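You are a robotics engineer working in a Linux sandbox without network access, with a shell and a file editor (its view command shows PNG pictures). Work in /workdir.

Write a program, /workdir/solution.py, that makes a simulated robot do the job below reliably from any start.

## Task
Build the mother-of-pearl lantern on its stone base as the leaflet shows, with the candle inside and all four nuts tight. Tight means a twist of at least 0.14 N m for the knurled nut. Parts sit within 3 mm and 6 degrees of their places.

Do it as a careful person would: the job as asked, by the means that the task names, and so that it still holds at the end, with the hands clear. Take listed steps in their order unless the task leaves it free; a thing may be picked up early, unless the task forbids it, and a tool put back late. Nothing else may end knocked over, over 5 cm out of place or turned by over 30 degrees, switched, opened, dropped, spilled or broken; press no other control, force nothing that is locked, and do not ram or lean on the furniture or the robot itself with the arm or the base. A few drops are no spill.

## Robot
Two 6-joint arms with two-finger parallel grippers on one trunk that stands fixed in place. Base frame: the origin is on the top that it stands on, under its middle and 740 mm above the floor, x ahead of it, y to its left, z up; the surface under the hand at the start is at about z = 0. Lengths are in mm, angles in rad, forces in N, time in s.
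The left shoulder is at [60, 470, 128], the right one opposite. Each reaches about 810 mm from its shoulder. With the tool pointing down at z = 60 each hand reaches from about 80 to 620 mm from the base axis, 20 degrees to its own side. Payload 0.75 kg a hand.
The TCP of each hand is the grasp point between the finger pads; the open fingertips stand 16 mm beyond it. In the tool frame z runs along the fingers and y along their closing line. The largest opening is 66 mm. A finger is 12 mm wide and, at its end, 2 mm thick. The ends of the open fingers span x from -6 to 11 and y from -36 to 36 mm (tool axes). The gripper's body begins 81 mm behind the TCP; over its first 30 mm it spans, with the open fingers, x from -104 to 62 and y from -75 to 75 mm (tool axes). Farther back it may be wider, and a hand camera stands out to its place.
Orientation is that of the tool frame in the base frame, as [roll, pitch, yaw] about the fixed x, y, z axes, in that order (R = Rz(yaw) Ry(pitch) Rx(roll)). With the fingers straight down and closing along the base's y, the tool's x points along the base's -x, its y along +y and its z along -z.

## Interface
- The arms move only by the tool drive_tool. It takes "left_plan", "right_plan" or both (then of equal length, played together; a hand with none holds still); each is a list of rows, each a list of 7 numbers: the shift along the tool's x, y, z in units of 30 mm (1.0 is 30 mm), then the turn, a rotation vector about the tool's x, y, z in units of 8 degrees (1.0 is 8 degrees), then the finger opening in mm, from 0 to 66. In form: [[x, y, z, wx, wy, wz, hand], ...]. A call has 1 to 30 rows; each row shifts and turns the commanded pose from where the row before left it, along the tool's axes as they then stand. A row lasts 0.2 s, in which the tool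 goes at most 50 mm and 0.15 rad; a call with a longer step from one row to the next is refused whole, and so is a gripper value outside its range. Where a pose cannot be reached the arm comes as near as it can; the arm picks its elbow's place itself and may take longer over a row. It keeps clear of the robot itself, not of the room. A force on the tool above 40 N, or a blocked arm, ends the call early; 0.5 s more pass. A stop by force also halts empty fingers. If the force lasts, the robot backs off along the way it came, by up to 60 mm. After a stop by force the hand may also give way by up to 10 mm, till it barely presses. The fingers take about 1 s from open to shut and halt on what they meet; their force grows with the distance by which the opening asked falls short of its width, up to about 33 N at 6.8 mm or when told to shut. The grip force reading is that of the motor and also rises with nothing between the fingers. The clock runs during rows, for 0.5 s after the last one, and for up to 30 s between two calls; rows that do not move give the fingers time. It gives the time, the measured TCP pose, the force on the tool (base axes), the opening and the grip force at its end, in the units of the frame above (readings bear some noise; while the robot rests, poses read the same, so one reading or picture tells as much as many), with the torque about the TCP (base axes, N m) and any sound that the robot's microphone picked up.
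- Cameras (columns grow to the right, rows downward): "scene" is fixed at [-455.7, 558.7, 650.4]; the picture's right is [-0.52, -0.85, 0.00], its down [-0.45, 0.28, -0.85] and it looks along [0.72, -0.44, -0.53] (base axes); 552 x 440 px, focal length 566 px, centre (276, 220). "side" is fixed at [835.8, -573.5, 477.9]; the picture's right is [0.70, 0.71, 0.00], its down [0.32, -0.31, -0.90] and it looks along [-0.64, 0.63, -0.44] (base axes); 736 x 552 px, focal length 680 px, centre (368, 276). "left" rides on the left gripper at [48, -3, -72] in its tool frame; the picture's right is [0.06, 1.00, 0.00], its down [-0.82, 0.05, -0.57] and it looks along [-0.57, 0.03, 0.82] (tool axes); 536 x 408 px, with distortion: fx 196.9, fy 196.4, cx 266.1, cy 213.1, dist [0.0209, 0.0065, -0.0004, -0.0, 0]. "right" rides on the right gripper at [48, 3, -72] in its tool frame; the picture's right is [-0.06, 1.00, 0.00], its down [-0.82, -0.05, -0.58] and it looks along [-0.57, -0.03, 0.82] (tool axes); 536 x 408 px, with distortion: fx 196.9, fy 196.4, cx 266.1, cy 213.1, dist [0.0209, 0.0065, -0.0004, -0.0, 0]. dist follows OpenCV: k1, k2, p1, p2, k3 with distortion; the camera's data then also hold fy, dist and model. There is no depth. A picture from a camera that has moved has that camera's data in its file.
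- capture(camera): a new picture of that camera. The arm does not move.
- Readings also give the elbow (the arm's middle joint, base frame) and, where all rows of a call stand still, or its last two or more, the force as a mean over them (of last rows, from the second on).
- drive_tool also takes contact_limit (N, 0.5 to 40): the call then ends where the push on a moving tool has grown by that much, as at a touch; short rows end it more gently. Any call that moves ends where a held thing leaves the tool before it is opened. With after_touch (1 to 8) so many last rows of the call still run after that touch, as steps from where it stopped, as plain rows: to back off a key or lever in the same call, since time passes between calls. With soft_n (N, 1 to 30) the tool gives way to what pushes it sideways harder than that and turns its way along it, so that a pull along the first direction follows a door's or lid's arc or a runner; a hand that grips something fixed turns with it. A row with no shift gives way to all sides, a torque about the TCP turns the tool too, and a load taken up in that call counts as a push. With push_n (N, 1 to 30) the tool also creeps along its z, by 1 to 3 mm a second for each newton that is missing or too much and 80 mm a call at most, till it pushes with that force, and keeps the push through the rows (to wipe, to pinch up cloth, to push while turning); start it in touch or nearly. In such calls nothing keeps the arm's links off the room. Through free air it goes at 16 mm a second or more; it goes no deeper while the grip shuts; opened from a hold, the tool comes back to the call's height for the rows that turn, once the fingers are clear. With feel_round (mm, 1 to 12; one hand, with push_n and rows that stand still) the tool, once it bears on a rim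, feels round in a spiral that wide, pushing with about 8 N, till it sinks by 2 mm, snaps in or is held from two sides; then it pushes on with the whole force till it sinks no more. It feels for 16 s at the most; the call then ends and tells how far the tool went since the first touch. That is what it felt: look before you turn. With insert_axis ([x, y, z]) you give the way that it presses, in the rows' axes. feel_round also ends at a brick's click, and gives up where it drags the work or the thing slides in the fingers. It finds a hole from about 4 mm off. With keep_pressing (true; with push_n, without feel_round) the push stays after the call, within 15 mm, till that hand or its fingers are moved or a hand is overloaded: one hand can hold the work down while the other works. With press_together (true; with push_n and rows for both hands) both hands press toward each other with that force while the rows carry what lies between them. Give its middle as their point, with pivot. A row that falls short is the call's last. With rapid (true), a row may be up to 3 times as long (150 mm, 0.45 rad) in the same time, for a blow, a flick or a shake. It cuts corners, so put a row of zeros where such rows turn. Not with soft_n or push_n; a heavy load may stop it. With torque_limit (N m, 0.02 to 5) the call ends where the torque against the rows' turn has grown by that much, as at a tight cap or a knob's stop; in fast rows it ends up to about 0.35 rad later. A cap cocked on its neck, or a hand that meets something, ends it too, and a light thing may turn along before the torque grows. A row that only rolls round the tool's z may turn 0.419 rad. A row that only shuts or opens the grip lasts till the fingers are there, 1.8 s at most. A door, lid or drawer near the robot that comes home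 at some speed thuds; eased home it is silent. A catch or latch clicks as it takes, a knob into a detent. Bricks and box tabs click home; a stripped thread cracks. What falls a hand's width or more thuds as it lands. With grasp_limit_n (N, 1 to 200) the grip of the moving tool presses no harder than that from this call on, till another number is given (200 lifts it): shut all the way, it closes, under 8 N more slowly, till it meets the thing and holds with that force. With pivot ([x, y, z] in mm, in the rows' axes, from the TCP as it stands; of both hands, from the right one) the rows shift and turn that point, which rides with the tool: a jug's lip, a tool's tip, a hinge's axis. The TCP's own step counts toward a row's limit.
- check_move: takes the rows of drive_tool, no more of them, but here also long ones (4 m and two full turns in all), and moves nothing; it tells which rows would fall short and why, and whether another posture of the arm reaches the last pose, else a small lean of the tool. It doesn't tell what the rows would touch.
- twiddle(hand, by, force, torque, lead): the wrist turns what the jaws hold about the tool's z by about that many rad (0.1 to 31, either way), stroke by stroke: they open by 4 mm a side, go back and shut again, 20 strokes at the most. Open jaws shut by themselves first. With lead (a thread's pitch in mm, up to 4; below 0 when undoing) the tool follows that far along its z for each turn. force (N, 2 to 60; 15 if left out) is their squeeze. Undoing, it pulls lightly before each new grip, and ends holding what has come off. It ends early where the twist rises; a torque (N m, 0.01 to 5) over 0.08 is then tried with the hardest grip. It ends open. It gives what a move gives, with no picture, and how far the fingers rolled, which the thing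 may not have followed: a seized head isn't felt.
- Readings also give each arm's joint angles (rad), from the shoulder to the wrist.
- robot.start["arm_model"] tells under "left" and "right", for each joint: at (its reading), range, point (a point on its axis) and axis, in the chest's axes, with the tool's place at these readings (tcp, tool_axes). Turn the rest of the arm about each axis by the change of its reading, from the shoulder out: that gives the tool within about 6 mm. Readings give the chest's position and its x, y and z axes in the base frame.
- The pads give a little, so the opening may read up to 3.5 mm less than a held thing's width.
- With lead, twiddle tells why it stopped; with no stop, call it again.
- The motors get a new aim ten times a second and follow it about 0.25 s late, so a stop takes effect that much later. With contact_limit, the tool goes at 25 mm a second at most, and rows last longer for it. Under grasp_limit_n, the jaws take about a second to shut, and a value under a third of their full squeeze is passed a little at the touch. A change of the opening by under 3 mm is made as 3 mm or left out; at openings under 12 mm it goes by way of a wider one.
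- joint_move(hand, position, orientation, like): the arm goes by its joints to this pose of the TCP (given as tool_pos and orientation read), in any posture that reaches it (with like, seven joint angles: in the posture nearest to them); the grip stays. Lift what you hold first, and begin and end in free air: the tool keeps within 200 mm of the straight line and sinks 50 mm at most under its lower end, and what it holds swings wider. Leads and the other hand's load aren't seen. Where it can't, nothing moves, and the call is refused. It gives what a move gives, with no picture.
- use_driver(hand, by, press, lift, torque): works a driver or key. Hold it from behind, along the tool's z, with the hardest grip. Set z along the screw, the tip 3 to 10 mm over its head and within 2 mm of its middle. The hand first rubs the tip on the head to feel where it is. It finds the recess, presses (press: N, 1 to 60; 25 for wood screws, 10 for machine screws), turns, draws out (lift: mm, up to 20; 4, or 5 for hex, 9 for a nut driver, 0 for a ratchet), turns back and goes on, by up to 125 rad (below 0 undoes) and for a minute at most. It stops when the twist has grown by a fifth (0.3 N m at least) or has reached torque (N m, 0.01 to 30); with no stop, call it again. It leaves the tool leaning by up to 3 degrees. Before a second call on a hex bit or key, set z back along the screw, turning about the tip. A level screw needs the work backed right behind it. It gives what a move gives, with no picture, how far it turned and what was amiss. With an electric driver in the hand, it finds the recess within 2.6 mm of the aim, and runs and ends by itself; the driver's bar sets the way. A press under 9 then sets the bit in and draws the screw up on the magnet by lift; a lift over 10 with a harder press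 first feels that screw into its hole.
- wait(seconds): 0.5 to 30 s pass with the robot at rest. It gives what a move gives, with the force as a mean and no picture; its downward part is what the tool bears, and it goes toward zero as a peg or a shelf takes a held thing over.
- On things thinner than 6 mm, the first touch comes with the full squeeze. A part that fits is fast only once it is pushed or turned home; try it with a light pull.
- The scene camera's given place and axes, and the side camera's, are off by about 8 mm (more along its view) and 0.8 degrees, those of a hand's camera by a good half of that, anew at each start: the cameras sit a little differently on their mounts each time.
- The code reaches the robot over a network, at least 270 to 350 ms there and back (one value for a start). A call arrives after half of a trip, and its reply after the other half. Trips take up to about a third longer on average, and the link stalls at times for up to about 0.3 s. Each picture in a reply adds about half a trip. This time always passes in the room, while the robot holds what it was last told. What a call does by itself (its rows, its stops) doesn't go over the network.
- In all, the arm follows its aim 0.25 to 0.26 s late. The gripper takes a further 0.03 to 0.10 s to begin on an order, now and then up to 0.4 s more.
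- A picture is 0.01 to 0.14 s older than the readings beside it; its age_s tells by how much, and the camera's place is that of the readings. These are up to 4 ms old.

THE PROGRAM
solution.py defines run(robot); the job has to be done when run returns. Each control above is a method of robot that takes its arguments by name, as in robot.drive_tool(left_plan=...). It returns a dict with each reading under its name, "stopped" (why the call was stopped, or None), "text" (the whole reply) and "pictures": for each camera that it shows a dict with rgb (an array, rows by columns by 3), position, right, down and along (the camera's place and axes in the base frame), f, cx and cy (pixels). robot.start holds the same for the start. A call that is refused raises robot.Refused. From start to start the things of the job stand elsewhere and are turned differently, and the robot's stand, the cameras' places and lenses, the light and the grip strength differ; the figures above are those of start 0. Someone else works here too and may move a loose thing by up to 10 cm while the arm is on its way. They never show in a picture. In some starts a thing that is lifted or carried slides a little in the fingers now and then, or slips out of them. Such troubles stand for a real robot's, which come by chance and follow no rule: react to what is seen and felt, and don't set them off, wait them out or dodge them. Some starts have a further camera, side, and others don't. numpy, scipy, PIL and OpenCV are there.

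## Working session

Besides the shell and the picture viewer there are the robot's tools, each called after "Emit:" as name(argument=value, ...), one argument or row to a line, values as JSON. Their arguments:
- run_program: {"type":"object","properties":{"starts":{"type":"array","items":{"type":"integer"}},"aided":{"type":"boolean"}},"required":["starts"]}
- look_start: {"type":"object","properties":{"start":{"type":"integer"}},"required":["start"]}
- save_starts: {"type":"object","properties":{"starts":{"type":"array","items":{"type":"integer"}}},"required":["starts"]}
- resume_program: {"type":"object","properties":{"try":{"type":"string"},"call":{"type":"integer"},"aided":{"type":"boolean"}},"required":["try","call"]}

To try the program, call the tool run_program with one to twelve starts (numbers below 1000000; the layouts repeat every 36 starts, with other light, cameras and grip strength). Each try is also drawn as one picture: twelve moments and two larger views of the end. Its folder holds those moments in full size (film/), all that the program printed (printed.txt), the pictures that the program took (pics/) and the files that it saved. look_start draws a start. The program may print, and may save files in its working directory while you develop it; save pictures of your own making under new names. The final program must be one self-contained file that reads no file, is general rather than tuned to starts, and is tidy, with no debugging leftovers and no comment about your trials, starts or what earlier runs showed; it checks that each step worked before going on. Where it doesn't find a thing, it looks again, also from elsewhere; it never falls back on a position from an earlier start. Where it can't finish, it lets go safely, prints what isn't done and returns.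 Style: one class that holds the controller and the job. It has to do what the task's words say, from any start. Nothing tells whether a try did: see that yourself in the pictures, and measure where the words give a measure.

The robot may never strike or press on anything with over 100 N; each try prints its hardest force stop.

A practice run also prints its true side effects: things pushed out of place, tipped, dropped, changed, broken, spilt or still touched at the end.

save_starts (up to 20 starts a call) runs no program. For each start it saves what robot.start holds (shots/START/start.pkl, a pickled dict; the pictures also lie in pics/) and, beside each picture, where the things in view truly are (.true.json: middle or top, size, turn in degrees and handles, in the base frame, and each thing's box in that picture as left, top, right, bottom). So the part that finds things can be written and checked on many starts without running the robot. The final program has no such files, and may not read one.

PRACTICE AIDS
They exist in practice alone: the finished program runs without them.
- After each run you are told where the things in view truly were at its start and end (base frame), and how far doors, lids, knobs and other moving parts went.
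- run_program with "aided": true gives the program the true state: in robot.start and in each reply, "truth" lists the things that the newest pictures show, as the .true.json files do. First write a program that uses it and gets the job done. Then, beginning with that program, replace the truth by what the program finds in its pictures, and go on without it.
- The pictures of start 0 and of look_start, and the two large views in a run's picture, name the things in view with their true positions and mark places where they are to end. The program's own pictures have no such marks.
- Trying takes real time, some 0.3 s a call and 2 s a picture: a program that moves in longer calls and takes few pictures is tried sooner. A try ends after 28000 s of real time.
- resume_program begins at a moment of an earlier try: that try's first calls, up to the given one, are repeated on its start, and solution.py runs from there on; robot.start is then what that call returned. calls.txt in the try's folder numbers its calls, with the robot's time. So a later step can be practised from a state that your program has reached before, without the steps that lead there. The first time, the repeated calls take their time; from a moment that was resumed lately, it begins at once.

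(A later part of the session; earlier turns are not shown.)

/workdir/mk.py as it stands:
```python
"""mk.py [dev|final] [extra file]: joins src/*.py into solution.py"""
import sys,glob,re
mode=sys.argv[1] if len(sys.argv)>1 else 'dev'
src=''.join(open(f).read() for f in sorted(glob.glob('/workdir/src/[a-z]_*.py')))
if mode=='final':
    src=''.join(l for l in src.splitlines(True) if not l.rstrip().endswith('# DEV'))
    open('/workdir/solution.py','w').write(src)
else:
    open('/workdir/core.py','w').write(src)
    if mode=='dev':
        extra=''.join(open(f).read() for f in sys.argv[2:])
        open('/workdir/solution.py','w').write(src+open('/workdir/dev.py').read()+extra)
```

Emit:
run_program(
  starts=[294,295,296,297,298,299,300,301,302,303],
)

```text
start 294: the program ran to its end; ended at 2383 s after 1196 calls; force stops 0; side effects: none; picture: runs/040_start294/film.png
truly, at the start (base frame, mm): candle cup middle [376.0, 374.0, 10.0], turned 36.0 degrees; pillar candle middle [47.0, 103.0, 20.0], turned 22.0 degrees; corner post middle [218.0, 240.0, 64.0], turned -84.0 degrees; corner post middle [224.0, 186.0, 64.0], turned -84.0 degrees; corner post middle [230.0, 132.0, 64.0], turned -84.0 degrees; corner post middle [236.0, 79.0, 64.0], turned -84.0 degrees; carved panel middle [344.0, 244.0, 25.0], turned -4.0 degrees; carved panel middle [341.0, 198.0, 25.0], turned -4.0 degrees; carved panel middle [338.0, 152.0, 25.0], turned -4.0 degrees; carved panel middle [335.0, 106.0, 25.0], turned -4.0 degrees; shell pane middle [278.0, -215.0, 34.0], turned 18.0 degrees; shell pane middle [292.0, -259.0, 34.0], turned 18.0 degrees; shell pane middle [306.0, -303.0, 34.0], turned 18.0 degrees; shell pane middle [320.0, -346.0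, 34.0], turned 18.0 degrees; top frame middle [334.0, -463.0, 19.0], turned -89.0 degrees; copper cowl middle [212.0, 381.0, 26.0], turned -89.0 degrees
truly, at the end (base frame, mm): candle cup middle [279.0, -54.0, 40.0], turned -43.0 degrees; pillar candle middle [279.0, -54.0, 54.0], turned 94.0 degrees; corner post middle [233.0, -96.0, 83.0], turned 177.0 degrees; corner post middle [325.0, -13.0, 83.0], turned -92.0 degrees; corner post middle [320.0, -101.0, 83.0], turned 177.0 degrees; corner post middle [238.0, -8.0, 83.0], turned -93.0 degrees; carved panel middle [282.0, -11.0, 56.0], turned -3.0 degrees; carved panel middle [235.0, -51.0, 56.0], turned 87.0 degrees; carved panel middle [277.0, -99.0, 56.0], turned -3.0 degrees; carved panel middle [323.0, -56.0, 56.0], turned 87.0 degrees; shell pane middle [282.0, -10.0, 105.0], turned -3.0 degrees; shell pane middle [277.0, -98.0, 105.0], turned -3.0 degrees; shell pane middle [323.0, -57.0, 105.0], turned 87.0 degrees; shell pane middle [235.0, -52.0, 105.0], turned 87.0 degrees; top frame middle [279.0, -55.0, 140.0], turned -3.0 degrees; copper cowl middle [279.0, -54.0, 162.0], turned -32.0 degrees

1165   roll -2.64 -> -2.656 20.6 [-2.2, -5.9, -0.6] twist 0.32 
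1167   roll -2.70 -> -2.697 35.7 [-0.9, -1.1, -2.2] twist -0.02 
1168   tight at 0.8, twist 0.307 base (279.7 -55.4 0.0 | 0.0 0.0 -3.5)
1169 TAKE cowl 1 left tilt 12 [216. 381.   0.] seat None q [-0.27 -0.37  2.62 -0.25  0.97  1.95] cost 0.6 drop 0
1175 confirm 0.6463558042304521 0.6463558042304521
1177 take miss [-0.4 -1.2  1. ] [ 0.3  0.1 -0.1] share 0.59
1178 gripped 16.8 of 18.4 33.0
1180 held (0.6 -0.3 -1.1 | -0.5 0.6 0.1) share 0.56
1180 LEAVE cowl 1 left tilt 13 [279. -56. 138.] seat 0 q [-1.17  0.64  0.77  0.    1.52 -0.08] cost 0.1 drop 0
1186   to 12.4: (0.9 0.7 12.8 | -0.1 -0.0 -0.4) share 0.51 (-0.0 -0.0 0.1 | -0.0 0.0 0.0)
1188   to 2.4: (1.1 0.4 2.0 | -0.2 -0.1 -0.4) share 0.50 (-0.1 -0.0 0.0 | -0.0 0.2 0.1)
1190   to -2.0: (0.4 0.6 0.2 | -0.2 -0.2 0.1) share 0.50 (0.0 -0.0 0.1 | -0.1 0.1 0.1)
1193 left (0.4 0.6 -0.1 | -0.1 0.1 0.1) share 0.58
The lantern is built and its nuts are tight.
calls 1196 cpu 130

start 295: the program ran to its end; ended at 2429 s after 1196 calls; force stops 0; side effects: none; picture: runs/040_start295/film.png
truly, at the start (base frame, mm): candle cup middle [184.0, 255.0, 10.0], turned -113.0 degrees; pillar candle middle [139.0, 342.0, 20.0], turned 43.0 degrees; corner post middle [174.0, 164.0, 64.0], turned -111.0 degrees; corner post middle [155.0, 114.0, 64.0], turned -111.0 degrees; corner post middle [136.0, 63.0, 64.0], turned -111.0 degrees; corner post middle [117.0, 13.0, 64.0], turned -111.0 degrees; carved panel middle [306.0, 243.0, 25.0], turned 5.0 degrees; carved panel middle [310.0, 198.0, 25.0], turned 5.0 degrees; carved panel middle [314.0, 152.0, 25.0], turned 5.0 degrees; carved panel middle [318.0, 106.0, 25.0], turned 5.0 degrees; shell pane middle [354.0, -229.0, 34.0], turned 1.0 degrees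; shell pane middle [355.0, -275.0, 34.0], turned 1.0 degrees; shell pane middle [356.0, -321.0, 34.0], turned 1.0 degrees; shell pane middle [357.0, -367.0, 34.0], turned 1.0 degrees; top frame middle [355.0, -550.0, 19.0], turned -69.0 degrees; copper cowl middle [514.0, 214.0, 26.0], turned -155.0 degrees
truly, at the end (base frame, mm): candle cup middle [325.0, -98.0, 40.0], turned -119.0 degrees; pillar candle middle [325.0, -99.0, 54.0], turned 8.0 degrees; corner post middle [373.0, -58.0, 83.0], turned 175.0 degrees; corner post middle [277.0, -138.0, 83.0], turned 176.0 degrees; corner post middle [365.0, -145.0, 83.0], turned 175.0 degrees; corner post middle [285.0, -50.0, 83.0], turned 177.0 degrees; carved panel middle [322.0, -142.0, 56.0], turned 175.0 degrees; carved panel middle [330.0, -54.0, 56.0], turned 175.0 degrees; carved panel middle [369.0, -102.0, 56.0], turned -95.0 degrees; carved panel middle [281.0, -95.0, 56.0], turned -95.0 degrees; shell pane middle [329.0, -54.0, 105.0], turned -5.0 degrees; shell pane middle [321.0, -141.0, 105.0], turned -5.0 degrees; shell pane middle [369.0, -102.0, 105.0], turned 85.0 degrees; shell pane middle [281.0, -94.0, 105.0], turned 84.0 degrees; top frame middle [326.0, -98.0, 140.0], turned -5.0 degrees; copper cowl middle [326.0, -98.0, 162.0], turned 110.0 degrees
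: (0.9 0.3 4.1 | 0.3 0.1 -0.4) share 0.59 (1.2 -0.1 -1.0 | 0.1 -0.3 0.1)
1168   to -1.5: (1.8 -0.9 0.7 | -0.0 0.2 0.1) share 0.60 (1.3 -0.2 -1.2 | 0.0 -0.6 0.1)
1171 left (1.9 -0.4 0.0 | 0.0 0.0 0.0) share 0.73
1171 TAKE cowl 1 right tilt 0 [  60. -142.    0.] seat None q [1.56 0.08 2.11 0.02 0.95 0.05] cost 0.0 drop 0
1177 confirm 0.6055165986189219 0.6055165986189219
1179 take miss [-1.   0.6 -0.6] [-0.  -0.1 -0. ] share 0.59
1180 gripped 16.6 of 18.4 31.1
1182 held (0.4 -0.2 0.8 | -0.1 0.4 -0.0) share 0.65
1182 LEAVE cowl 1 right tilt 0 [326. -99. 138.] seat 0 q [0.94 0.34 1.25 0.02 1.55 0.04] cost 0.0 drop 0
1187   to 12.4: (0.4 0.1 13.8 | 0.0 -0.0 -0.0) share 0.50 (0.0 -0.0 0.1 | -0.0 0.0 0.0)
1189   to 2.4: (-0.0 0.2 3.0 | 0.1 0.4 0.1) share 0.46 (0.4 -0.0 -0.0 | -0.0 -0.4 0.1)
1191   to -2.0: (0.4 0.3 -0.2 | 0.0 -0.1 0.1) share 0.38 (-0.0 -0.1 -0.2 | -0.0 -0.1 0.1)
1194 left (0.2 0.4 -0.5 | 0.2 0.1 0.0) share 0.46
The lantern is built and its nuts are tight.
calls 1196 cpu 126

start 296: the program ran to its end; ended at 2431 s after 1213 calls; force stops 2, the hardest at 40 N; side effects: none; picture: runs/040_start296/film.png
truly, at the start (base frame, mm): candle cup middle [337.0, 364.0, 10.0], turned 104.0 degrees; pillar candle middle [543.0, 279.0, 20.0], turned -25.0 degrees; corner post middle [144.0, 253.0, 64.0], turned -81.0 degrees; corner post middle [153.0, 200.0, 64.0], turned -81.0 degrees; corner post middle [162.0, 146.0, 64.0], turned -81.0 degrees; corner post middle [171.0, 93.0, 64.0], turned -81.0 degrees; carved panel middle [368.0, 262.0, 25.0], turned -6.0 degrees; carved panel middle [363.0, 216.0, 25.0], turned -6.0 degrees; carved panel middle [358.0, 171.0, 25.0], turned -6.0 degrees; carved panel middle [353.0, 125.0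, 25.0], turned -6.0 degrees; shell pane middle [409.0, -139.0, 34.0], turned 0.0 degrees; shell pane middle [409.0, -185.0, 34.0], turned 0.0 degrees; shell pane middle [409.0, -231.0, 34.0], turned 0.0 degrees; shell pane middle [409.0, -277.0, 34.0], turned 0.0 degrees; top frame middle [407.0, -428.0, 19.0], turned -105.0 degrees; copper cowl middle [468.0, 401.0, 26.0], turned -155.0 degrees
truly, at the end (base frame, mm): candle cup middle [326.0, 5.0, 40.0], turned 28.0 degrees; pillar candle middle [326.0, 5.0, 54.0], turned -15.0 degrees; corner post middle [371.0, -40.0, 83.0], turned 180.0 degrees; corner post middle [371.0, 49.0, 83.0], turned -90.0 degrees; corner post middle [283.0, 49.0, 83.0], turned -1.0 degrees; corner post middle [283.0, -39.0, 83.0], turned -89.0 degrees; carved panel middle [326.0, 49.0, 56.0], turned 0.0 degrees; carved panel middle [371.0, 5.0, 56.0], turned -90.0 degrees; carved panel middle [328.0, -39.0, 56.0], turned 180.0 degrees; carved panel middle [283.0, 5.0, 56.0], turned -90.0 degrees; shell pane middle [327.0, 49.0, 105.0], turned 1.0 degrees; shell pane middle [371.0, 5.0, 105.0], turned 90.0 degrees; shell pane middle [326.0, -39.0, 105.0], turned -1.0 degrees; shell pane middle [283.0, 6.0, 105.0], turned 90.0 degrees; top frame middle [326.0, 4.0, 140.0], turned 0.0 degrees; copper cowl middle [327.0, 4.0, 162.0], turned 160.0 degrees
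t 0.34 
1187   roll -2.70 -> -2.691 35.7 [-5.1, 8.6, -5.4] twist -0.03 
1188   tight at 0.7, twist 0.305 base (333.7 4.3 0.0 | 0.0 0.0 -0.0)
1189 TAKE cowl 1 left tilt 12 [477. 399.   0.] seat None q [-0.17  0.24  1.91  0.02  0.83  0.15] cost 0.0 drop 0
1192 confirm 0.7079613166455654 0.7079613166455654
1194 take miss [-0.5  0.6  3.1] [-0.1  0.6 -0.2] share 0.60
1196 take miss [-0.1  0.3 -0.6] [-0.  -0.1  0.3] share 0.59
1197 gripped 16.4 of 18.4 31.1
1199 held (-0.1 -0.1 0.9 | -0.1 0.3 0.1) share 0.56
1199 LEAVE cowl 1 left tilt 12 [333.   3. 138.] seat 0 q [-1.05  0.5   1.01  0.05  1.46  0.04] cost 0.0 drop 0
1204   to 12.4: (0.6 -0.1 15.5 | 0.1 0.0 -0.3) share 0.54 (-0.1 -0.0 0.2 | -0.0 0.0 -0.0)
1206   to 2.4: (0.6 0.2 1.3 | 0.0 -0.1 0.2) share 0.57 (-0.0 -0.0 0.3 | -0.0 0.1 0.0)
1208   to -2.0: (0.5 0.1 0.1 | -0.1 -0.2 -0.3) share 0.54 (-0.0 -0.0 0.2 | -0.0 0.2 0.0)
1211 left (0.3 0.3 -0.2 | -0.1 0.1 0.0) share 0.60
The lantern is built and its nuts are tight.
calls 1213 cpu 121

start 297: the program ran to its end; ended at 2740 s after 1375 calls; force stops 0; side effects: none; picture: runs/040_start297/film.png
truly, at the start (base frame, mm): candle cup middle [545.0, 190.0, 10.0], turned -47.0 degrees; pillar candle middle [209.0, 344.0, 20.0], turned -102.0 degrees; corner post middle [216.0, 256.0, 64.0], turned -104.0 degrees; corner post middle [203.0, 204.0, 64.0], turned -104.0 degrees; corner post middle [190.0, 151.0, 64.0], turned -104.0 degrees; corner post middle [177.0, 99.0, 64.0], turned -104.0 degrees; carved panel middle [325.0, 261.0, 25.0], turned 2.0 degrees; carved panel middle [327.0, 215.0, 25.0], turned 2.0 degrees; carved panel middle [328.0, 169.0, 25.0], turned 2.0 degrees; carved panel middle [330.0, 123.0, 25.0], turned 2.0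 degrees; shell pane middle [367.0, -170.0, 34.0], turned 0.0 degrees; shell pane middle [367.0, -216.0, 34.0], turned 0.0 degrees; shell pane middle [367.0, -262.0, 34.0], turned 0.0 degrees; shell pane middle [366.0, -308.0, 34.0], turned 0.0 degrees; top frame middle [430.0, -461.0, 19.0], turned -90.0 degrees; copper cowl middle [298.0, 457.0, 26.0], turned -5.0 degrees
truly, at the end (base frame, mm): candle cup middle [331.0, -51.0, 40.0], turned -159.0 degrees; pillar candle middle [331.0, -50.0, 54.0], turned -144.0 degrees; corner post middle [285.0, -92.0, 83.0], turned 86.0 degrees; corner post middle [379.0, -10.0, 83.0], turned -94.0 degrees; corner post middle [290.0, -4.0, 83.0], turned -92.0 degrees; corner post middle [373.0, -97.0, 83.0], turned 177.0 degrees; carved panel middle [335.0, -7.0, 56.0], turned 176.0 degrees; carved panel middle [288.0, -49.0, 56.0], turned -94.0 degrees; carved panel middle [329.0, -95.0, 56.0], turned 177.0 degrees; carved panel middle [375.0, -54.0, 56.0], turned -94.0 degrees; shell pane middle [335.0, -7.0, 105.0], turned -4.0 degrees; shell pane middle [329.0, -94.0, 105.0], turned -4.0 degrees; shell pane middle [376.0, -54.0, 105.0], turned 86.0 degrees; shell pane middle [287.0, -49.0, 105.0], turned 86.0 degrees; top frame middle [331.0, -52.0, 140.0], turned -4.0 degrees; copper cowl middle [331.0, -53.0, 162.0], turned -8.0 degrees
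2 -0.26  2.58 -0.57  0.79  1.75] cost 0.5 drop 0
1348 confirm 0.7348333843070189 0.7348333843070189
1350 take miss [ 0.8  0.7 -0.1] [-0.   0.   0.2] share 0.57
1351 gripped 16.5 of 18.4 29.2
1353 held (-0.6 -0.0 -0.2 | -0.0 0.1 0.1) share 0.52
1353 LEAVE cowl 1 left tilt 24 [325. -51. 138.] seat 0 q [-1.1   0.51  1.04 -0.    1.14 -0.01] cost 0.0 drop 0
1359   to 12.4: (-0.3 -1.6 8.7 | -0.2 0.3 0.1) share 0.47 (0.0 0.0 0.0 | 0.0 0.0 0.1)
1361   to 12.4: (-0.9 -0.9 11.6 | -0.0 0.3 0.1) share 0.50 (-0.0 0.0 -0.0 | 0.0 0.1 0.0)
1363   to 12.4: (1.5 0.6 14.0 | 0.3 -0.5 0.1) share 0.49 (-0.0 0.0 0.1 | 0.0 0.1 0.0)
1365   to 12.4: (1.3 0.4 15.0 | 0.3 -0.5 0.2) share 0.49 (0.0 0.0 -0.1 | 0.0 -0.1 0.0)
1367   to 2.4: (1.0 -0.6 -0.2 | -0.0 -0.0 0.1) share 0.51 (0.1 -0.0 -0.0 | 0.0 -0.2 0.0)
1369   to -2.0: (0.9 -0.7 -0.2 | 0.0 -0.2 0.1) share 0.52 (0.1 -0.1 -0.0 | 0.0 -0.3 -0.0)
1372 left (0.8 -0.8 -0.4 | -0.1 0.0 -0.0) share 0.65
The lantern is built and its nuts are tight.
calls 1375 cpu 154

start 298: the program ran to its end; ended at 2469 s after 1261 calls; force stops 0; side effects: none; picture: runs/040_start298/film.png
truly, at the start (base frame, mm): candle cup middle [158.0, 152.0, 10.0], turned -96.0 degrees; pillar candle middle [246.0, 483.0, 20.0], turned 159.0 degrees; corner post middle [250.0, 289.0, 64.0], turned -79.0 degrees; corner post middle [260.0, 236.0, 64.0], turned -79.0 degrees; corner post middle [271.0, 183.0, 64.0], turned -79.0 degrees; corner post middle [281.0, 130.0, 64.0], turned -79.0 degrees; carved panel middle [386.0, 337.0, 25.0], turned -5.0 degrees; carved panel middle [383.0, 291.0, 25.0], turned -5.0 degrees; carved panel middle [379.0, 245.0, 25.0], turned -5.0 degrees; carved panel middle [375.0, 199.0, 25.0], turned -5.0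 degrees; shell pane middle [380.0, -156.0, 34.0], turned 0.0 degrees; shell pane middle [380.0, -202.0, 34.0], turned 0.0 degrees; shell pane middle [380.0, -248.0, 34.0], turned 0.0 degrees; shell pane middle [380.0, -294.0, 34.0], turned 0.0 degrees; top frame middle [206.0, -330.0, 19.0], turned -112.0 degrees; copper cowl middle [532.0, 370.0, 26.0], turned 73.0 degrees
truly, at the end (base frame, mm): candle cup middle [319.0, 1.0, 40.0], turned -111.0 degrees; pillar candle middle [319.0, 1.0, 54.0], turned 64.0 degrees; corner post middle [359.0, -46.0, 83.0], turned -96.0 degrees; corner post middle [367.0, 41.0, 83.0], turned -96.0 degrees; corner post middle [279.0, 49.0, 83.0], turned -96.0 degrees; carved panel middle [324.0, 45.0, 56.0], turned -5.0 degrees; carved panel middle [275.0, 5.0, 56.0], turned -95.0 degrees; carved panel middle [362.0, -3.0, 56.0], turned -95.0 degrees; carved panel middle [315.0, -42.0, 56.0], turned 175.0 degrees; shell pane middle [323.0, 45.0, 105.0], turned -4.0 degrees; shell pane middle [363.0, -3.0, 105.0], turned 85.0 degrees; shell pane middle [315.0, -42.0, 105.0], turned -5.0 degrees; shell pane middle [275.0, 5.0, 105.0], turned 84.0 degrees; top frame middle [319.0, 1.0, 140.0], turned -95.0 degrees; copper cowl middle [319.0, 1.0, 162.0], turned 23.0 degrees; knurled nut middle [271.0, -39.0, 155.0], turned 2.0 degrees
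t 0.33 
1232   roll -2.70 -> -2.695 36.4 [1.9, 4.2, 2.9] twist -0.04 
1233   tight at 0.6, twist 0.297 base (313.2 0.8 0.0 | 0.0 0.0 -4.5)
1234 TAKE cowl 1 left tilt 12 [523. 369.   0.] seat None q [-0.22  0.38  1.69  0.01  0.83  0.07] cost 0.0 drop 0
1240 confirm 0.7175606409937342 0.7175606409937342
1242 take miss [-0.7 -0.  -2.1] [0.  0.4 0.3] share 0.63
1244 take miss [-0.8 -0.   0.8] [ 0.1 -0.3 -0.2] share 0.63
1245 gripped 16.3 of 18.4 32.7
1247 held (-0.2 -0.2 -1.5 | -0.3 0.7 -0.0) share 0.58
1247 LEAVE cowl 1 left tilt 13 [313.   1. 138.] seat 0 q [-1.08  0.47  1.08  0.01  1.33  0.07] cost 0.0 drop 0
1252   to 12.4: (0.3 -0.2 11.6 | -0.1 0.1 -0.2) share 0.55 (-0.1 -0.0 0.1 | -0.0 0.1 0.0)
1254   to 2.4: (1.1 0.5 3.8 | -0.1 -0.2 -0.2) share 0.54 (-0.1 -0.0 0.1 | -0.0 0.2 0.0)
1256   to -2.0: (0.7 0.5 0.0 | -0.1 -0.4 -0.2) share 0.56 (-0.0 -0.0 0.1 | -0.1 0.2 -0.0)
1259 left (0.5 0.5 -0.3 | 0.1 -0.1 0.0) share 0.69
The lantern is built and its nuts are tight.
calls 1261 cpu 113

start 299: the program ran to its end; ended at 2509 s after 1261 calls; force stops 1, the hardest at 40 N; side effects: none; picture: runs/040_start299/film.png
truly, at the start (base frame, mm): candle cup middle [102.0, 339.0, 10.0], turned 84.0 degrees; pillar candle middle [530.0, 155.0, 20.0], turned -123.0 degrees; corner post middle [41.0, 240.0, 64.0], turned -53.0 degrees; corner post middle [74.0, 197.0, 64.0], turned -53.0 degrees; corner post middle [106.0, 154.0, 64.0], turned -53.0 degrees; corner post middle [138.0, 110.0, 64.0], turned -53.0 degrees; carved panel middle [334.0, 260.0, 25.0], turned 7.0 degrees; carved panel middle [340.0, 215.0, 25.0], turned 7.0 degrees; carved panel middle [346.0, 169.0, 25.0], turned 7.0 degrees; carved panel middle [352.0, 123.0,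 25.0], turned 7.0 degrees; shell pane middle [300.0, -217.0, 34.0], turned 2.0 degrees; shell pane middle [301.0, -263.0, 34.0], turned 2.0 degrees; shell pane middle [303.0, -309.0, 34.0], turned 2.0 degrees; shell pane middle [305.0, -355.0, 34.0], turned 2.0 degrees; top frame middle [306.0, -508.0, 19.0], turned -67.0 degrees; copper cowl middle [333.0, 390.0, 26.0], turned -94.0 degrees
truly, at the end (base frame, mm): candle cup middle [283.0, -62.0, 40.0], turned -45.0 degrees; pillar candle middle [282.0, -62.0, 54.0], turned -86.0 degrees; corner post middle [234.0, -99.0, 83.0], turned 173.0 degrees; corner post middle [321.0, -111.0, 83.0], turned 172.0 degrees; corner post middle [333.0, -24.0, 83.0], turned -98.0 degrees; corner post middle [246.0, -12.0, 83.0], turned -98.0 degrees; carved panel middle [290.0, -18.0, 56.0], turned -8.0 degrees; carved panel middle [240.0, -55.0, 56.0], turned 82.0 degrees; carved panel middle [278.0, -105.0, 56.0], turned -8.0 degrees; carved panel middle [327.0, -67.0, 56.0], turned 82.0 degrees; shell pane middle [290.0, -17.0, 105.0], turned -8.0 degrees; shell pane middle [277.0, -104.0, 105.0], turned -8.0 degrees; shell pane middle [327.0, -67.0, 105.0], turned 82.0 degrees; shell pane middle [240.0, -55.0, 105.0], turned 82.0 degrees; top frame middle [284.0, -63.0, 140.0], turned -8.0 degrees; copper cowl middle [285.0, -63.0, 162.0], turned -117.0 degrees
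se (280.9 -64.8 0.0 | 0.0 0.0 -8.3)
1230 TAKE cowl 1 left tilt 24 [333. 387.   0.] seat None q [-0.12 -0.22  2.54 -0.45  0.53  1.08] cost 0.2 drop 0
1236 confirm 0.678084375327787 0.678084375327787
1238 take miss [0.3 0.1 0.3] [-0.   0.3  0. ] share 0.53
1239 gripped 16.8 of 18.4 33.5
1241 held (0.7 0.1 -2.0 | -0.4 -1.0 0.1) share 0.47
1241 LEAVE cowl 1 left tilt 23 [281. -66. 138.] seat 0 q [-1.19  0.51  1.04  0.05  1.18  0.01] cost 0.0 drop 0
1247   to 12.4: (0.4 -2.9 13.7 | -0.2 0.6 -0.3) share 0.45 (0.2 0.1 -0.1 | 0.0 -0.5 -0.0)
1249   to 12.4: (0.1 1.0 10.9 | 0.3 0.0 0.2) share 0.44 (0.0 0.0 -0.1 | 0.0 -0.1 0.0)
1251   to 2.4: (0.4 0.1 5.9 | 0.1 -0.1 -0.1) share 0.45 (0.0 0.0 -0.0 | 0.1 -0.1 0.1)
1253   wiggle 2.4: (0.7 0.8 1.1 | 0.0 -0.1 0.1) share 0.46 (-0.1 0.1 0.0 | 0.1 0.3 0.1)
1255   to -2.0: (0.7 0.8 0.2 | 0.3 -0.5 0.4) share 0.47 (-0.1 0.0 0.0 | 0.2 0.5 0.1)
1258 left (0.4 0.7 0.1 | 0.0 -0.1 -0.1) share 0.58
The lantern is built and its nuts are tight.
calls 1261 cpu 145

start 300: the program ran to its end; ended at 2312 s after 1154 calls; force stops 0; side effects: none; picture: runs/040_start300/film.png
truly, at the start (base frame, mm): candle cup middle [327.0, 513.0, 10.0], turned -45.0 degrees; pillar candle middle [326.0, 613.0, 20.0], turned 119.0 degrees; corner post middle [241.0, 389.0, 64.0], turned -109.0 degrees; corner post middle [224.0, 338.0, 64.0], turned -109.0 degrees; corner post middle [206.0, 287.0, 64.0], turned -109.0 degrees; corner post middle [189.0, 236.0, 64.0], turned -109.0 degrees; carved panel middle [340.0, 404.0, 25.0], turned 1.0 degrees; carved panel middle [340.0, 358.0, 25.0], turned 1.0 degrees; carved panel middle [341.0, 312.0, 25.0], turned 1.0 degrees; carved panel middle [342.0, 266.0, 25.0], turned 1.0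 degrees; shell pane middle [374.0, -34.0, 34.0], turned -7.0 degrees; shell pane middle [369.0, -79.0, 34.0], turned -7.0 degrees; shell pane middle [363.0, -125.0, 34.0], turned -7.0 degrees; shell pane middle [358.0, -171.0, 34.0], turned -7.0 degrees; top frame middle [210.0, -288.0, 19.0], turned -77.0 degrees; copper cowl middle [566.0, 521.0, 26.0], turned 82.0 degrees
truly, at the end (base frame, mm): candle cup middle [326.0, 105.0, 40.0], turned -151.0 degrees; pillar candle middle [326.0, 105.0, 54.0], turned -2.0 degrees; corner post middle [370.0, 148.0, 83.0], turned -89.0 degrees; corner post middle [282.0, 149.0, 83.0], turned -91.0 degrees; corner post middle [281.0, 61.0, 83.0], turned -89.0 degrees; corner post middle [369.0, 60.0, 83.0], turned 177.0 degrees; carved panel middle [326.0, 148.0, 56.0], turned -1.0 degrees; carved panel middle [325.0, 61.0, 56.0], turned -1.0 degrees; carved panel middle [281.0, 105.0, 56.0], turned -91.0 degrees; carved panel middle [369.0, 104.0, 56.0], turned -91.0 degrees; shell pane middle [370.0, 104.0, 105.0], turned -91.0 degrees; shell pane middle [282.0, 104.0, 105.0], turned 89.0 degrees; shell pane middle [324.0, 61.0, 105.0], turned -1.0 degrees; shell pane middle [325.0, 148.0, 105.0], turned -1.0 degrees; top frame middle [325.0, 104.0, 140.0], turned 89.0 degrees; copper cowl middle [326.0, 104.0, 162.0], turned 22.0 degrees
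4] twist 0.32 
1126   roll -2.69 -> -2.714 20.6 [1.2, -2.0, -0.3] twist 0.33 
1128   roll -2.70 -> -2.693 35.6 [-0.3, 0.3, -1.6] twist 0.01 
1129   tight at 0.8, twist 0.298 base (321.0 107.0 0.0 | 0.0 0.0 -0.6)
1130 TAKE cowl 1 left tilt 0 [560. 522.   0.] seat None q [ 0.11  0.6   1.29 -0.03  1.23  0.12] cost 0.0 drop 0
1134 confirm 0.698473582880071 0.698473582880071
1136 take miss [-1.2  0.2 -0.5] [ 0.2 -0.3  0.1] share 0.65
1137 gripped 16.7 of 18.4 33.6
1139 held (0.6 0.1 0.7 | 0.1 0.4 0.0) share 0.71
1139 LEAVE cowl 1 left tilt 0 [321. 107. 138.] seat 0 q [-0.94  0.31  1.3  -0.03  1.5   0.13] cost 0.0 drop 0
1145   to 12.4: (0.5 0.3 12.9 | 0.0 -0.1 -0.0) share 0.53 (-0.1 0.0 0.2 | 0.1 0.1 -0.0)
1147   to 2.4: (-0.6 1.0 2.7 | 0.0 -0.2 0.1) share 0.51 (-0.0 0.1 0.1 | 0.1 0.0 -0.0)
1149   to -2.0: (0.5 0.9 -0.5 | 0.0 0.0 0.1) share 0.48 (0.2 0.1 0.1 | 0.2 -0.1 0.0)
1152 left (0.3 0.9 -0.5 | -0.0 -0.0 -0.0) share 0.50
The lantern is built and its nuts are tight.
calls 1154 cpu 139

start 301: the program ran to its end; ended at 2404 s after 1136 calls; force stops 0; side effects: none; picture: runs/040_start301/film.png
truly, at the start (base frame, mm): candle cup middle [61.0, 155.0, 10.0], turned 61.0 degrees; pillar candle middle [412.0, 470.0, 20.0], turned -2.0 degrees; corner post middle [261.0, 347.0, 64.0], turned -92.0 degrees; corner post middle [259.0, 293.0, 64.0], turned -92.0 degrees; corner post middle [257.0, 239.0, 64.0], turned -92.0 degrees; corner post middle [255.0, 185.0, 64.0], turned -92.0 degrees; carved panel middle [376.0, 311.0, 25.0], turned 4.0 degrees; carved panel middle [379.0, 265.0, 25.0], turned 4.0 degrees; carved panel middle [382.0, 219.0, 25.0], turned 4.0 degrees; carved panel middle [385.0, 173.0, 25.0], turned 4.0 degrees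; shell pane middle [394.0, -174.0, 34.0], turned -17.0 degrees; shell pane middle [381.0, -218.0, 34.0], turned -17.0 degrees; shell pane middle [368.0, -262.0, 34.0], turned -17.0 degrees; shell pane middle [354.0, -306.0, 34.0], turned -17.0 degrees; top frame middle [320.0, -420.0, 19.0], turned -90.0 degrees; copper cowl middle [259.0, 439.0, 26.0], turned 94.0 degrees
truly, at the end (base frame, mm): candle cup middle [326.0, -5.0, 40.0], turned 61.0 degrees; pillar candle middle [326.0, -4.0, 54.0], turned -93.0 degrees; corner post middle [282.0, 39.0, 83.0], turned -90.0 degrees; corner post middle [370.0, 39.0, 83.0], turned -90.0 degrees; corner post middle [370.0, -49.0, 83.0], turned 179.0 degrees; corner post middle [282.0, -49.0, 83.0], turned -90.0 degrees; carved panel middle [327.0, 39.0, 56.0], turned 0.0 degrees; carved panel middle [282.0, -5.0, 56.0], turned -90.0 degrees; carved panel middle [370.0, -5.0, 56.0], turned -90.0 degrees; carved panel middle [327.0, -49.0, 56.0], turned -180.0 degrees; shell pane middle [370.0, -5.0, 105.0], turned 90.0 degrees; shell pane middle [326.0, 39.0, 105.0], turned 0.0 degrees; shell pane middle [326.0, -49.0, 105.0], turned 0.0 degrees; shell pane middle [282.0, -4.0, 105.0], turned 90.0 degrees; top frame middle [325.0, -6.0, 140.0], turned 0.0 degrees; copper cowl middle [326.0, -7.0, 162.0], turned -11.0 degrees
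wist 0.34 
1109   roll -2.57 -> -2.594 20.7 [7.4, -11.1, 6.4] twist 0.32 
1111   roll -2.70 -> -2.691 35.6 [-5.7, 7.2, -4.0] twist -0.01 
1112   tight at 0.3, twist 0.295 base (326.8 -7.2 0.0 | 0.0 0.0 -0.2)
1113 TAKE cowl 1 left tilt 12 [262. 437.   0.] seat None q [-0.35 -0.37  2.62  0.26  0.84 -1.25] cost 0.3 drop 0
1116 confirm 0.7102342976818159 0.7102342976818159
1118 take miss [-0.2  0.  -0.4] [ 0.2 -0.  -0.3] share 0.51
1119 gripped 16.7 of 18.4 33.3
1121 held (0.5 0.1 0.0 | -0.3 0.2 -0.0) share 0.57
1121 LEAVE cowl 1 left tilt 12 [326.  -8. 138.] seat 0 q [-1.06  0.53  0.96  0.    1.45  0.05] cost 0.0 drop 0
1126   to 12.4: (1.0 -0.5 7.4 | 0.0 0.5 -0.1) share 0.61 (0.0 0.0 0.1 | 0.0 -0.1 0.0)
1128   to 2.4: (1.4 -0.3 -0.1 | 0.1 0.2 -0.1) share 0.63 (0.0 0.0 0.0 | 0.1 0.1 0.0)
1130   to -2.0: (1.3 -0.1 -0.2 | 0.0 -0.1 0.2) share 0.64 (0.0 0.0 0.1 | 0.1 0.0 -0.0)
1133 left (1.0 -0.1 -0.1 | -0.1 0.0 0.1) share 0.65
The lantern is built and its nuts are tight.
calls 1136 cpu 116

start 302: the program ran to its end; ended at 2429 s after 1217 calls; force stops 0; side effects: none; picture: runs/040_start302/film.png
truly, at the start (base frame, mm): candle cup middle [299.0, 342.0, 10.0], turned -5.0 degrees; pillar candle middle [408.0, 36.0, 20.0], turned -4.0 degrees; corner post middle [180.0, 182.0, 64.0], turned -106.0 degrees; corner post middle [165.0, 130.0, 64.0], turned -106.0 degrees; corner post middle [150.0, 78.0, 64.0], turned -106.0 degrees; corner post middle [135.0, 27.0, 64.0], turned -106.0 degrees; carved panel middle [293.0, 170.0, 25.0], turned 6.0 degrees; carved panel middle [298.0, 125.0, 25.0], turned 6.0 degrees; carved panel middle [303.0, 79.0, 25.0], turned 6.0 degrees; carved panel middle [308.0, 33.0, 25.0], turned 6.0 degrees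; shell pane middle [376.0, -219.0, 34.0], turned 5.0 degrees; shell pane middle [380.0, -265.0, 34.0], turned 5.0 degrees; shell pane middle [383.0, -311.0, 34.0], turned 5.0 degrees; shell pane middle [387.0, -356.0, 34.0], turned 5.0 degrees; top frame middle [318.0, -528.0, 19.0], turned -68.0 degrees; copper cowl middle [451.0, 250.0, 26.0], turned -166.0 degrees
truly, at the end (base frame, mm): candle cup middle [335.0, -114.0, 40.0], turned -42.0 degrees; pillar candle middle [335.0, -115.0, 54.0], turned -25.0 degrees; corner post middle [383.0, -76.0, 83.0], turned -95.0 degrees; corner post middle [296.0, -67.0, 83.0], turned 175.0 degrees; corner post middle [374.0, -164.0, 83.0], turned 173.0 degrees; corner post middle [286.0, -153.0, 83.0], turned 174.0 degrees; carved panel middle [330.0, -159.0, 56.0], turned 174.0 degrees; carved panel middle [378.0, -119.0, 56.0], turned -96.0 degrees; carved panel middle [291.0, -110.0, 56.0], turned 84.0 degrees; carved panel middle [340.0, -72.0, 56.0], turned -7.0 degrees; shell pane middle [340.0, -71.0, 105.0], turned -7.0 degrees; shell pane middle [330.0, -159.0, 105.0], turned -7.0 degrees; shell pane middle [379.0, -121.0, 105.0], turned 84.0 degrees; shell pane middle [291.0, -110.0, 105.0], turned 84.0 degrees; top frame middle [335.0, -116.0, 140.0], turned -6.0 degrees; copper cowl middle [335.0, -116.0, 162.0], turned 113.0 degrees
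.0 | -0.1 -0.2 -0.0) share 0.71 (-0.1 -0.0 0.0 | -0.0 0.0 0.0)
1188   to -1.5: (1.0 0.7 -0.7 | 0.0 0.0 0.1) share 0.72 (-0.1 -0.0 0.0 | -0.0 -0.1 0.0)
1191 left (0.9 -0.1 0.0 | 0.0 0.0 0.0) share 0.69
1191 TAKE cowl 1 right tilt 0 [100. -61.   0.] seat None q [ 1.47  0.32  1.76 -0.02  1.09  0.12] cost 0.0 drop 0
1198 confirm 0.677836191185113 0.677836191185113
1200 take miss [-0.9  0.3 -0.3] [-0.   0.2 -0.3] share 0.64
1201 gripped 16.7 of 18.4 32.9
1203 held (0.5 0.0 -0.2 | -0.2 0.3 0.0) share 0.68
1203 LEAVE cowl 1 right tilt 0 [ 337. -113.  138.] seat 0 q [ 0.91  0.33  1.27 -0.02  1.57 -0.08] cost 0.0 drop 0
1208   to 12.4: (0.4 -1.0 15.4 | 0.0 0.0 -0.1) share 0.53 (0.1 0.0 -0.0 | 0.0 -0.1 0.0)
1210   to 2.4: (0.2 -0.4 4.7 | 0.0 -0.1 -0.1) share 0.50 (0.1 0.0 -0.0 | -0.0 0.0 -0.0)
1212   to -2.0: (0.1 0.1 -0.5 | 0.0 0.2 -0.2) share 0.41 (0.0 0.1 -0.1 | -0.1 -0.1 -0.1)
1215 left (0.0 0.1 -0.2 | 0.1 0.3 -0.1) share 0.48
The lantern is built and its nuts are tight.
calls 1217 cpu 130

start 303: the program ran to its end; ended at 2231 s after 1161 calls; force stops 1, the hardest at 40 N; side effects: none; picture: runs/040_start303/film.png
truly, at the start (base frame, mm): candle cup middle [258.0, 400.0, 10.0], turned 51.0 degrees; pillar candle middle [492.0, 359.0, 20.0], turned -39.0 degrees; corner post middle [281.0, 302.0, 64.0], turned -104.0 degrees; corner post middle [268.0, 250.0, 64.0], turned -104.0 degrees; corner post middle [255.0, 197.0, 64.0], turned -104.0 degrees; corner post middle [243.0, 145.0, 64.0], turned -104.0 degrees; carved panel middle [386.0, 278.0, 25.0], turned 0.0 degrees; carved panel middle [386.0, 232.0, 25.0], turned 0.0 degrees; carved panel middle [387.0, 186.0, 25.0], turned 0.0 degrees; carved panel middle [387.0, 140.0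, 25.0], turned 0.0 degrees; shell pane middle [357.0, -130.0, 34.0], turned 14.0 degrees; shell pane middle [368.0, -174.0, 34.0], turned 14.0 degrees; shell pane middle [379.0, -219.0, 34.0], turned 14.0 degrees; shell pane middle [391.0, -263.0, 34.0], turned 14.0 degrees; top frame middle [360.0, -437.0, 19.0], turned -68.0 degrees; copper cowl middle [356.0, 443.0, 26.0], turned 152.0 degrees
truly, at the end (base frame, mm): candle cup middle [329.0, 0.0, 40.0], turned -11.0 degrees; pillar candle middle [329.0, 0.0, 54.0], turned -116.0 degrees; corner post middle [287.0, 45.0, 83.0], turned -92.0 degrees; corner post middle [374.0, 42.0, 83.0], turned -92.0 degrees; corner post middle [283.0, -43.0, 83.0], turned 177.0 degrees; corner post middle [371.0, -46.0, 83.0], turned -91.0 degrees; carved panel middle [330.0, 44.0, 56.0], turned -2.0 degrees; carved panel middle [285.0, 2.0, 56.0], turned -92.0 degrees; carved panel middle [372.0, -2.0, 56.0], turned -92.0 degrees; carved panel middle [327.0, -45.0, 56.0], turned 178.0 degrees; shell pane middle [330.0, 43.0, 105.0], turned -2.0 degrees; shell pane middle [373.0, -1.0, 105.0], turned 88.0 degrees; shell pane middle [328.0, -44.0, 105.0], turned -2.0 degrees; shell pane middle [285.0, 2.0, 105.0], turned 88.0 degrees; top frame middle [329.0, -1.0, 140.0], turned -2.0 degrees; copper cowl middle [329.0, -1.0, 162.0], turned 89.0 degrees
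35.6 [2.2, -3.1, 1.0] twist -0.05 
1136   tight at 0.7, twist 0.296 base (329.7 1.1 0.0 | 0.0 0.0 -2.1)
1137 TAKE cowl 1 left tilt 12 [358. 443.   0.] seat None q [-0.08 -0.12  2.38 -0.03  0.69 -0.19] cost 0.0 drop 0
1140 confirm 0.7152738345473063 0.7152738345473063
1142 take miss [1.  0.7 1.5] [-0.2  0.3 -0.1] share 0.64
1143 gripped 16.7 of 18.4 29.7
1145 held (-1.4 -0.1 -1.6 | 0.0 -0.1 0.1) share 0.60
1145 LEAVE cowl 1 left tilt 12 [330.   1. 138.] seat 0 q [-1.02  0.5   1.01 -0.07  1.44 -0.02] cost 0.0 drop 0
1150   to 12.4: (-2.0 0.0 9.5 | -0.2 0.5 0.1) share 0.58 (0.0 -0.0 0.1 | -0.1 -0.1 0.0)
1152   to 12.4: (0.6 0.2 13.0 | -0.2 -0.1 0.1) share 0.62 (-0.0 -0.0 -0.1 | -0.0 0.0 0.0)
1154   to 2.4: (-0.1 -0.4 3.0 | -0.2 -0.1 -0.0) share 0.60 (-0.1 -0.0 0.0 | -0.1 0.2 0.0)
1156   to -2.0: (-0.1 -0.5 0.0 | -0.2 -0.4 -0.0) share 0.59 (-0.1 -0.1 -0.1 | -0.1 0.3 0.0)
1159 left (-0.2 -0.5 -0.1 | -0.1 -0.0 -0.2) share 0.67
The lantern is built and its nuts are tight.
calls 1161 cpu 111
```

```bash
cd /workdir && python mk.py final && cmp solution.py tmp/final_039.py && echo restored; for d in runs/040_start*; do echo "${d: -3}: first $(grep 'tight at' $d/printed.txt | head -4 | sed 's/.*twist \([0-9.]*\).*/\1/' | paste -sd' ')"; grep UNDO $d/printed.txt | cut -c6-110; done; grep -h "^Setback" runs/040_start*/printed.txt | cut -c1-90 | sort | uniq -c; grep -B2 "STOP stopped" runs/040_start*/printed.txt | cut -c6-130
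```

```text
restored
294: first 0.312 0.294 0.293 0.301
UNDO nut 1 left [0.18 0.24 0.17 0.16 0.18 0.15 0.17 0.18 0.15] turned 0.211
UNDO nut 2 right [0.23 0.26 0.24 0.23 0.19 0.2  0.19 0.14 0.12] turned 0.212
UNDO nut 3 right [0.24 0.24 0.21 0.17 0.15 0.16 0.13 0.12 0.1 ] turned 0.211
UNDO nut 4 right [0.19 0.25 0.2  0.15 0.18 0.13 0.11 0.11 0.1 ] turned 0.209
295: first 0.291 0.302 0.313 0.293
UNDO nut 1 right [0.23 0.23 0.23 0.2  0.18 0.13 0.11 0.08 0.15] turned 0.208
UNDO nut 2 right [0.23 0.25 0.24 0.23 0.22 0.21 0.18 0.18 0.15] turned 0.208
UNDO nut 3 right [0.21 0.26 0.24 0.21 0.23 0.18 0.16 0.14 0.16] turned 0.215
UNDO nut 4 right [0.25 0.23 0.24 0.21 0.17 0.18 0.17 0.16 0.12] turned 0.211
296: first 0.297 0.291 0.291 0.293
UNDO nut 1 right [0.19 0.21 0.24 0.26 0.19 0.23 0.17 0.2  0.17] turned 0.197
UNDO nut 2 right [0.24 0.21 0.19 0.15 0.18 0.12 0.1  0.09 0.1 ] turned 0.202
UNDO nut 3 left [0.05 0.08 0.01 0.03 0.07 0.06 0.07 0.11 0.07] turned 0.201
UNDO nut 4 left [0.22 0.2  0.21 0.13 0.12 0.14 0.1  0.12 0.11] turned 0.201
297: first 0.299 0.293 0.298 0.291
UNDO nut 1 right [0.25 0.24 0.23 0.19 0.19 0.2  0.12 0.12 0.14] turned 0.204
UNDO nut 2 right [0.21 0.22 0.2  0.16 0.14 0.13 0.11 0.12 0.13] turned 0.209
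UNDO nut 3 right [0.23 0.19 0.22 0.26 0.25 0.28 0.24 0.24 0.2 ] turned 0.206
UNDO nut 4 right [0.23 0.2  0.19 0.18 0.16 0.14 0.08 0.1  0.09] turned 0.210
298: first 0.293 0.313 0.291 0.295
UNDO nut 1 right [0.21 0.26 0.26 0.21 0.21 0.17 0.15 0.19 0.15] turned 0.210
UNDO nut 2 left [0.21 0.19 0.23 0.16 0.17 0.18 0.15 0.12 0.06] turned 0.208
UNDO nut 3 left [0.17 0.18 0.15 0.18 0.22 0.26 0.23 0.26 0.29] turned 0.192
UNDO nut 4 right [0.18 0.25 0.21 0.15 0.13 0.1  0.1  0.12 0.11] turned 0.215
299: first 0.300 0.293 0.301 0.292
UNDO nut 1 right [0.21 0.27 0.26 0.25 0.23 0.2  0.21 0.19 0.13] turned 0.204
UNDO nut 2 right [0.25 0.23 0.25 0.18 0.18 0.13 0.13 0.14 0.14] turned 0.204
UNDO nut 3 right [0.22 0.21 0.24 0.14 0.28 0.26 0.23 0.2  0.18] turned 0.200
UNDO nut 4 right [0.2  0.21 0.2  0.18 0.19 0.18 0.14 0.14 0.13] turned 0.211
300: first 0.317 0.316 0.292 0.302
UNDO nut 1 left [0.21 0.21 0.21 0.19 0.19 0.17 0.15 0.12 0.11] turned 0.206
UNDO nut 2 left [0.24 0.21 0.23 0.17 0.2  0.19 0.16 0.12 0.1 ] turned 0.209
UNDO nut 3 left [0.32 0.25 0.25 0.22 0.25 0.2  0.19 0.17 0.16] turned 0.204
UNDO nut 4 left [0.22 0.28 0.23 0.2  0.21 0.19 0.19 0.18 0.13] turned 0.215
301: first 0.294 0.297 0.297 0.304
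UNDO nut 1 right [0.25 0.23 0.21 0.15 0.18 0.15 0.18 0.1  0.11] turned 0.212
UNDO nut 2 left [0.27 0.24 0.21 0.17 0.18 0.16 0.15 0.15 0.09] turned 0.210
UNDO nut 3 right [0.26 0.28 0.16 0.21 0.18 0.21 0.14 0.14 0.13] turned 0.205
UNDO nut 4 left [0.29 0.28 0.21 0.18 0.17 0.11 0.16 0.15 0.11] turned 0.203
302: first 0.292 0.300 0.309 0.319
UNDO nut 1 right [0.26 0.21 0.18 0.21 0.16 0.16 0.16 0.13 0.11] turned 0.204
UNDO nut 2 right [0.27 0.26 0.24 0.19 0.18 0.19 0.17 0.15 0.12] turned 0.203
UNDO nut 3 right [0.21 0.22 0.21 0.21 0.13 0.19 0.17 0.11 0.06] turned 0.211
UNDO nut 4 right [0.23 0.24 0.16 0.21 0.14 0.13 0.17 0.13 0.09] turned 0.211
303: first 0.295 0.293 0.305 0.293
UNDO nut 1 right [0.22 0.17 0.22 0.21 0.23 0.13 0.11 0.15 0.09] turned 0.204
UNDO nut 2 left [0.21 0.25 0.2  0.21 0.2  0.14 0.16 0.17 0.13] turned 0.209
UNDO nut 3 right [0.25 0.25 0.22 0.25 0.22 0.17 0.16 0.14 0.14] turned 0.213
UNDO nut 4 left [0.21 0.24 0.22 0.21 0.19 0.19 0.1  0.15 0.11] turned 0.206
      2 Setback: the candle has slid in the fingers.
      1 Setback: the candle is not where it was.
      3 Setback: the nut has slid in the fingers.
      4 Setback: the panel has slid in the fingers.
040_start296/printed.txt- 838   roll 2.70 -> 2.218 20.6 [8.2, 13.1, 9.6] twist -0.06 STOP
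040_start296/printed.txt- 840   pull 3.5 [-7.3, -9.8, -4.0] rise -0.7
040_start296/printed.txt: 841 STOP stopped in row 5 (right hand): the force on the tool passed its limit at 40 N (the reading

040_start299/printed.txt-1029   roll 2.70 -> 2.690 20.4 [6.6, 10.6, -3.8] twist 0.05 
040_start299/printed.txt-1030   pull 3.5 [-13.8, -26.7, -13.5] rise -0.0
040_start299/printed.txt:1031 STOP stopped in row 3 (right hand): the force on the tool passed its limit at 40 N (the reading

040_start303/printed.txt- 699   roll 2.70 -> 2.693 20.5 [1.2, -0.7, -7.7] twist 0.01 
040_start303/printed.txt- 700   pull 3.5 [-16.5, 22.2, -12.1] rise -0.6
040_start303/printed.txt: 701 STOP stopped in row 4 (left hand): the force on the tool passed its limit at 40 N (the readings
```

```bash
cd /workdir && grep -n "TAKE nut\|LEAVE nut\|tight at\|UNDO" runs/040_start296/printed.txt | cut -c1-150
```

```text
14:  54 TAKE nut 4 right tilt 0 [446. -11.   0.] seat None q [0.87 0.91 0.81 0.03 1.3  1.21] cost 1.7 drop 0
20:  65 LEAVE nut 4 right tilt -1 [100. -80.   0.] seat None q [ 1.48  0.32  1.87 -0.04  0.98  0.  ] cost 0.0 drop 0
249: 622 TAKE nut 4 left tilt 0 [104. -81.   0.] seat None q [-1.51  0.82  0.98  0.05  1.38  0.11] cost 0.0 drop 0
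256: 637 LEAVE nut 4 left tilt 0 [294.  43. 145.] seat 3 q [-1.08  0.47  1.11  0.05  1.61 -2.7 ] cost 0.3 drop 0
303: 727   tight at 0.3, twist 0.297 base (334.9 3.3 0.0 | 0.0 0.0 -1.7)
304: 728 TAKE nut 2 right tilt 0 [ 211. -235.    0.] seat None q [ 1.02  0.01  2.31 -0.04  0.83  0.07] cost 0.0 drop 0
309: 738 LEAVE nut 2 right tilt -0 [289. -40. 145.] seat 0 q [ 1.1   0.47  1.11 -0.04  1.58 -2.7 ] cost 0.7 drop 0
351: 821   tight at 0.6, twist 0.291 base (333.9 -0.7 0.0 | 0.0 0.0 -0.5)
352: 822 TAKE nut 1 right tilt 0 [ 241. -152.    0.] seat None q [ 1.08  0.24  1.98 -0.05  0.93 -0.4 ] cost 0.0 drop 0
357: 830 LEAVE nut 1 right tilt -0 [377. -45. 145.] seat 1 q [ 0.95  0.68  0.75 -0.05  1.73 -2.7 ] cost 1.1 drop 0
401: 920   tight at 0.3, twist 0.291 base (333.3 -3.7 0.0 | 0.0 0.0 -3.5)
402: 921 TAKE nut 3 right tilt 0 [462. -83.   0.] seat None q [ 0.79  0.85  0.93 -0.05  1.39  1.67] cost 0.3 drop 0
407: 930 LEAVE nut 3 right tilt -1 [100. -80.   0.] seat None q [ 1.49  0.32  1.87 -0.04  0.98  0.01] cost 0.0 drop 0
411: 941 TAKE nut 3 left tilt 0 [101. -79.   0.] seat None q [-1.51  0.81  1.    0.05  1.37  0.11] cost 0.0 drop 0
418: 956 LEAVE nut 3 left tilt -0 [380.  38. 145.] seat 2 q [-0.95  0.68  0.75  0.05  1.71 -2.7 ] cost 2.5 drop 0
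464:1045   tight at 1.4, twist 0.293 base (333.2 3.3 0.0 | 0.0 0.0 -0.7)
476:1065 UNDO nut 1 right [0.19 0.21 0.24 0.26 0.19 0.23 0.17 0.2  0.17] turned 0.197
487:1078   tight at 0.4, twist 0.298 base (333.3 3.0 0.0 | 0.0 0.0 -0.8)
500:1097 UNDO nut 2 right [0.24 0.21 0.19 0.15 0.18 0.12 0.1  0.09 0.1 ] turned 0.202
509:1108   tight at 0.6, twist 0.292 base (333.4 2.5 0.0 | 0.0 0.0 -0.6)
521:1128 UNDO nut 3 left [0.05 0.08 0.01 0.03 0.07 0.06 0.07 0.11 0.07] turned 0.201
541:1153   tight at 0.4, twist 0.304 base (333.6 3.8 0.0 | 0.0 0.0 -0.0)
553:1170 UNDO nut 4 left [0.22 0.2  0.21 0.13 0.12 0.14 0.1  0.12 0.11] turned 0.201
569:1188   tight at 0.7, twist 0.305 base (333.7 4.3 0.0 | 0.0 0.0 -0.0)
```

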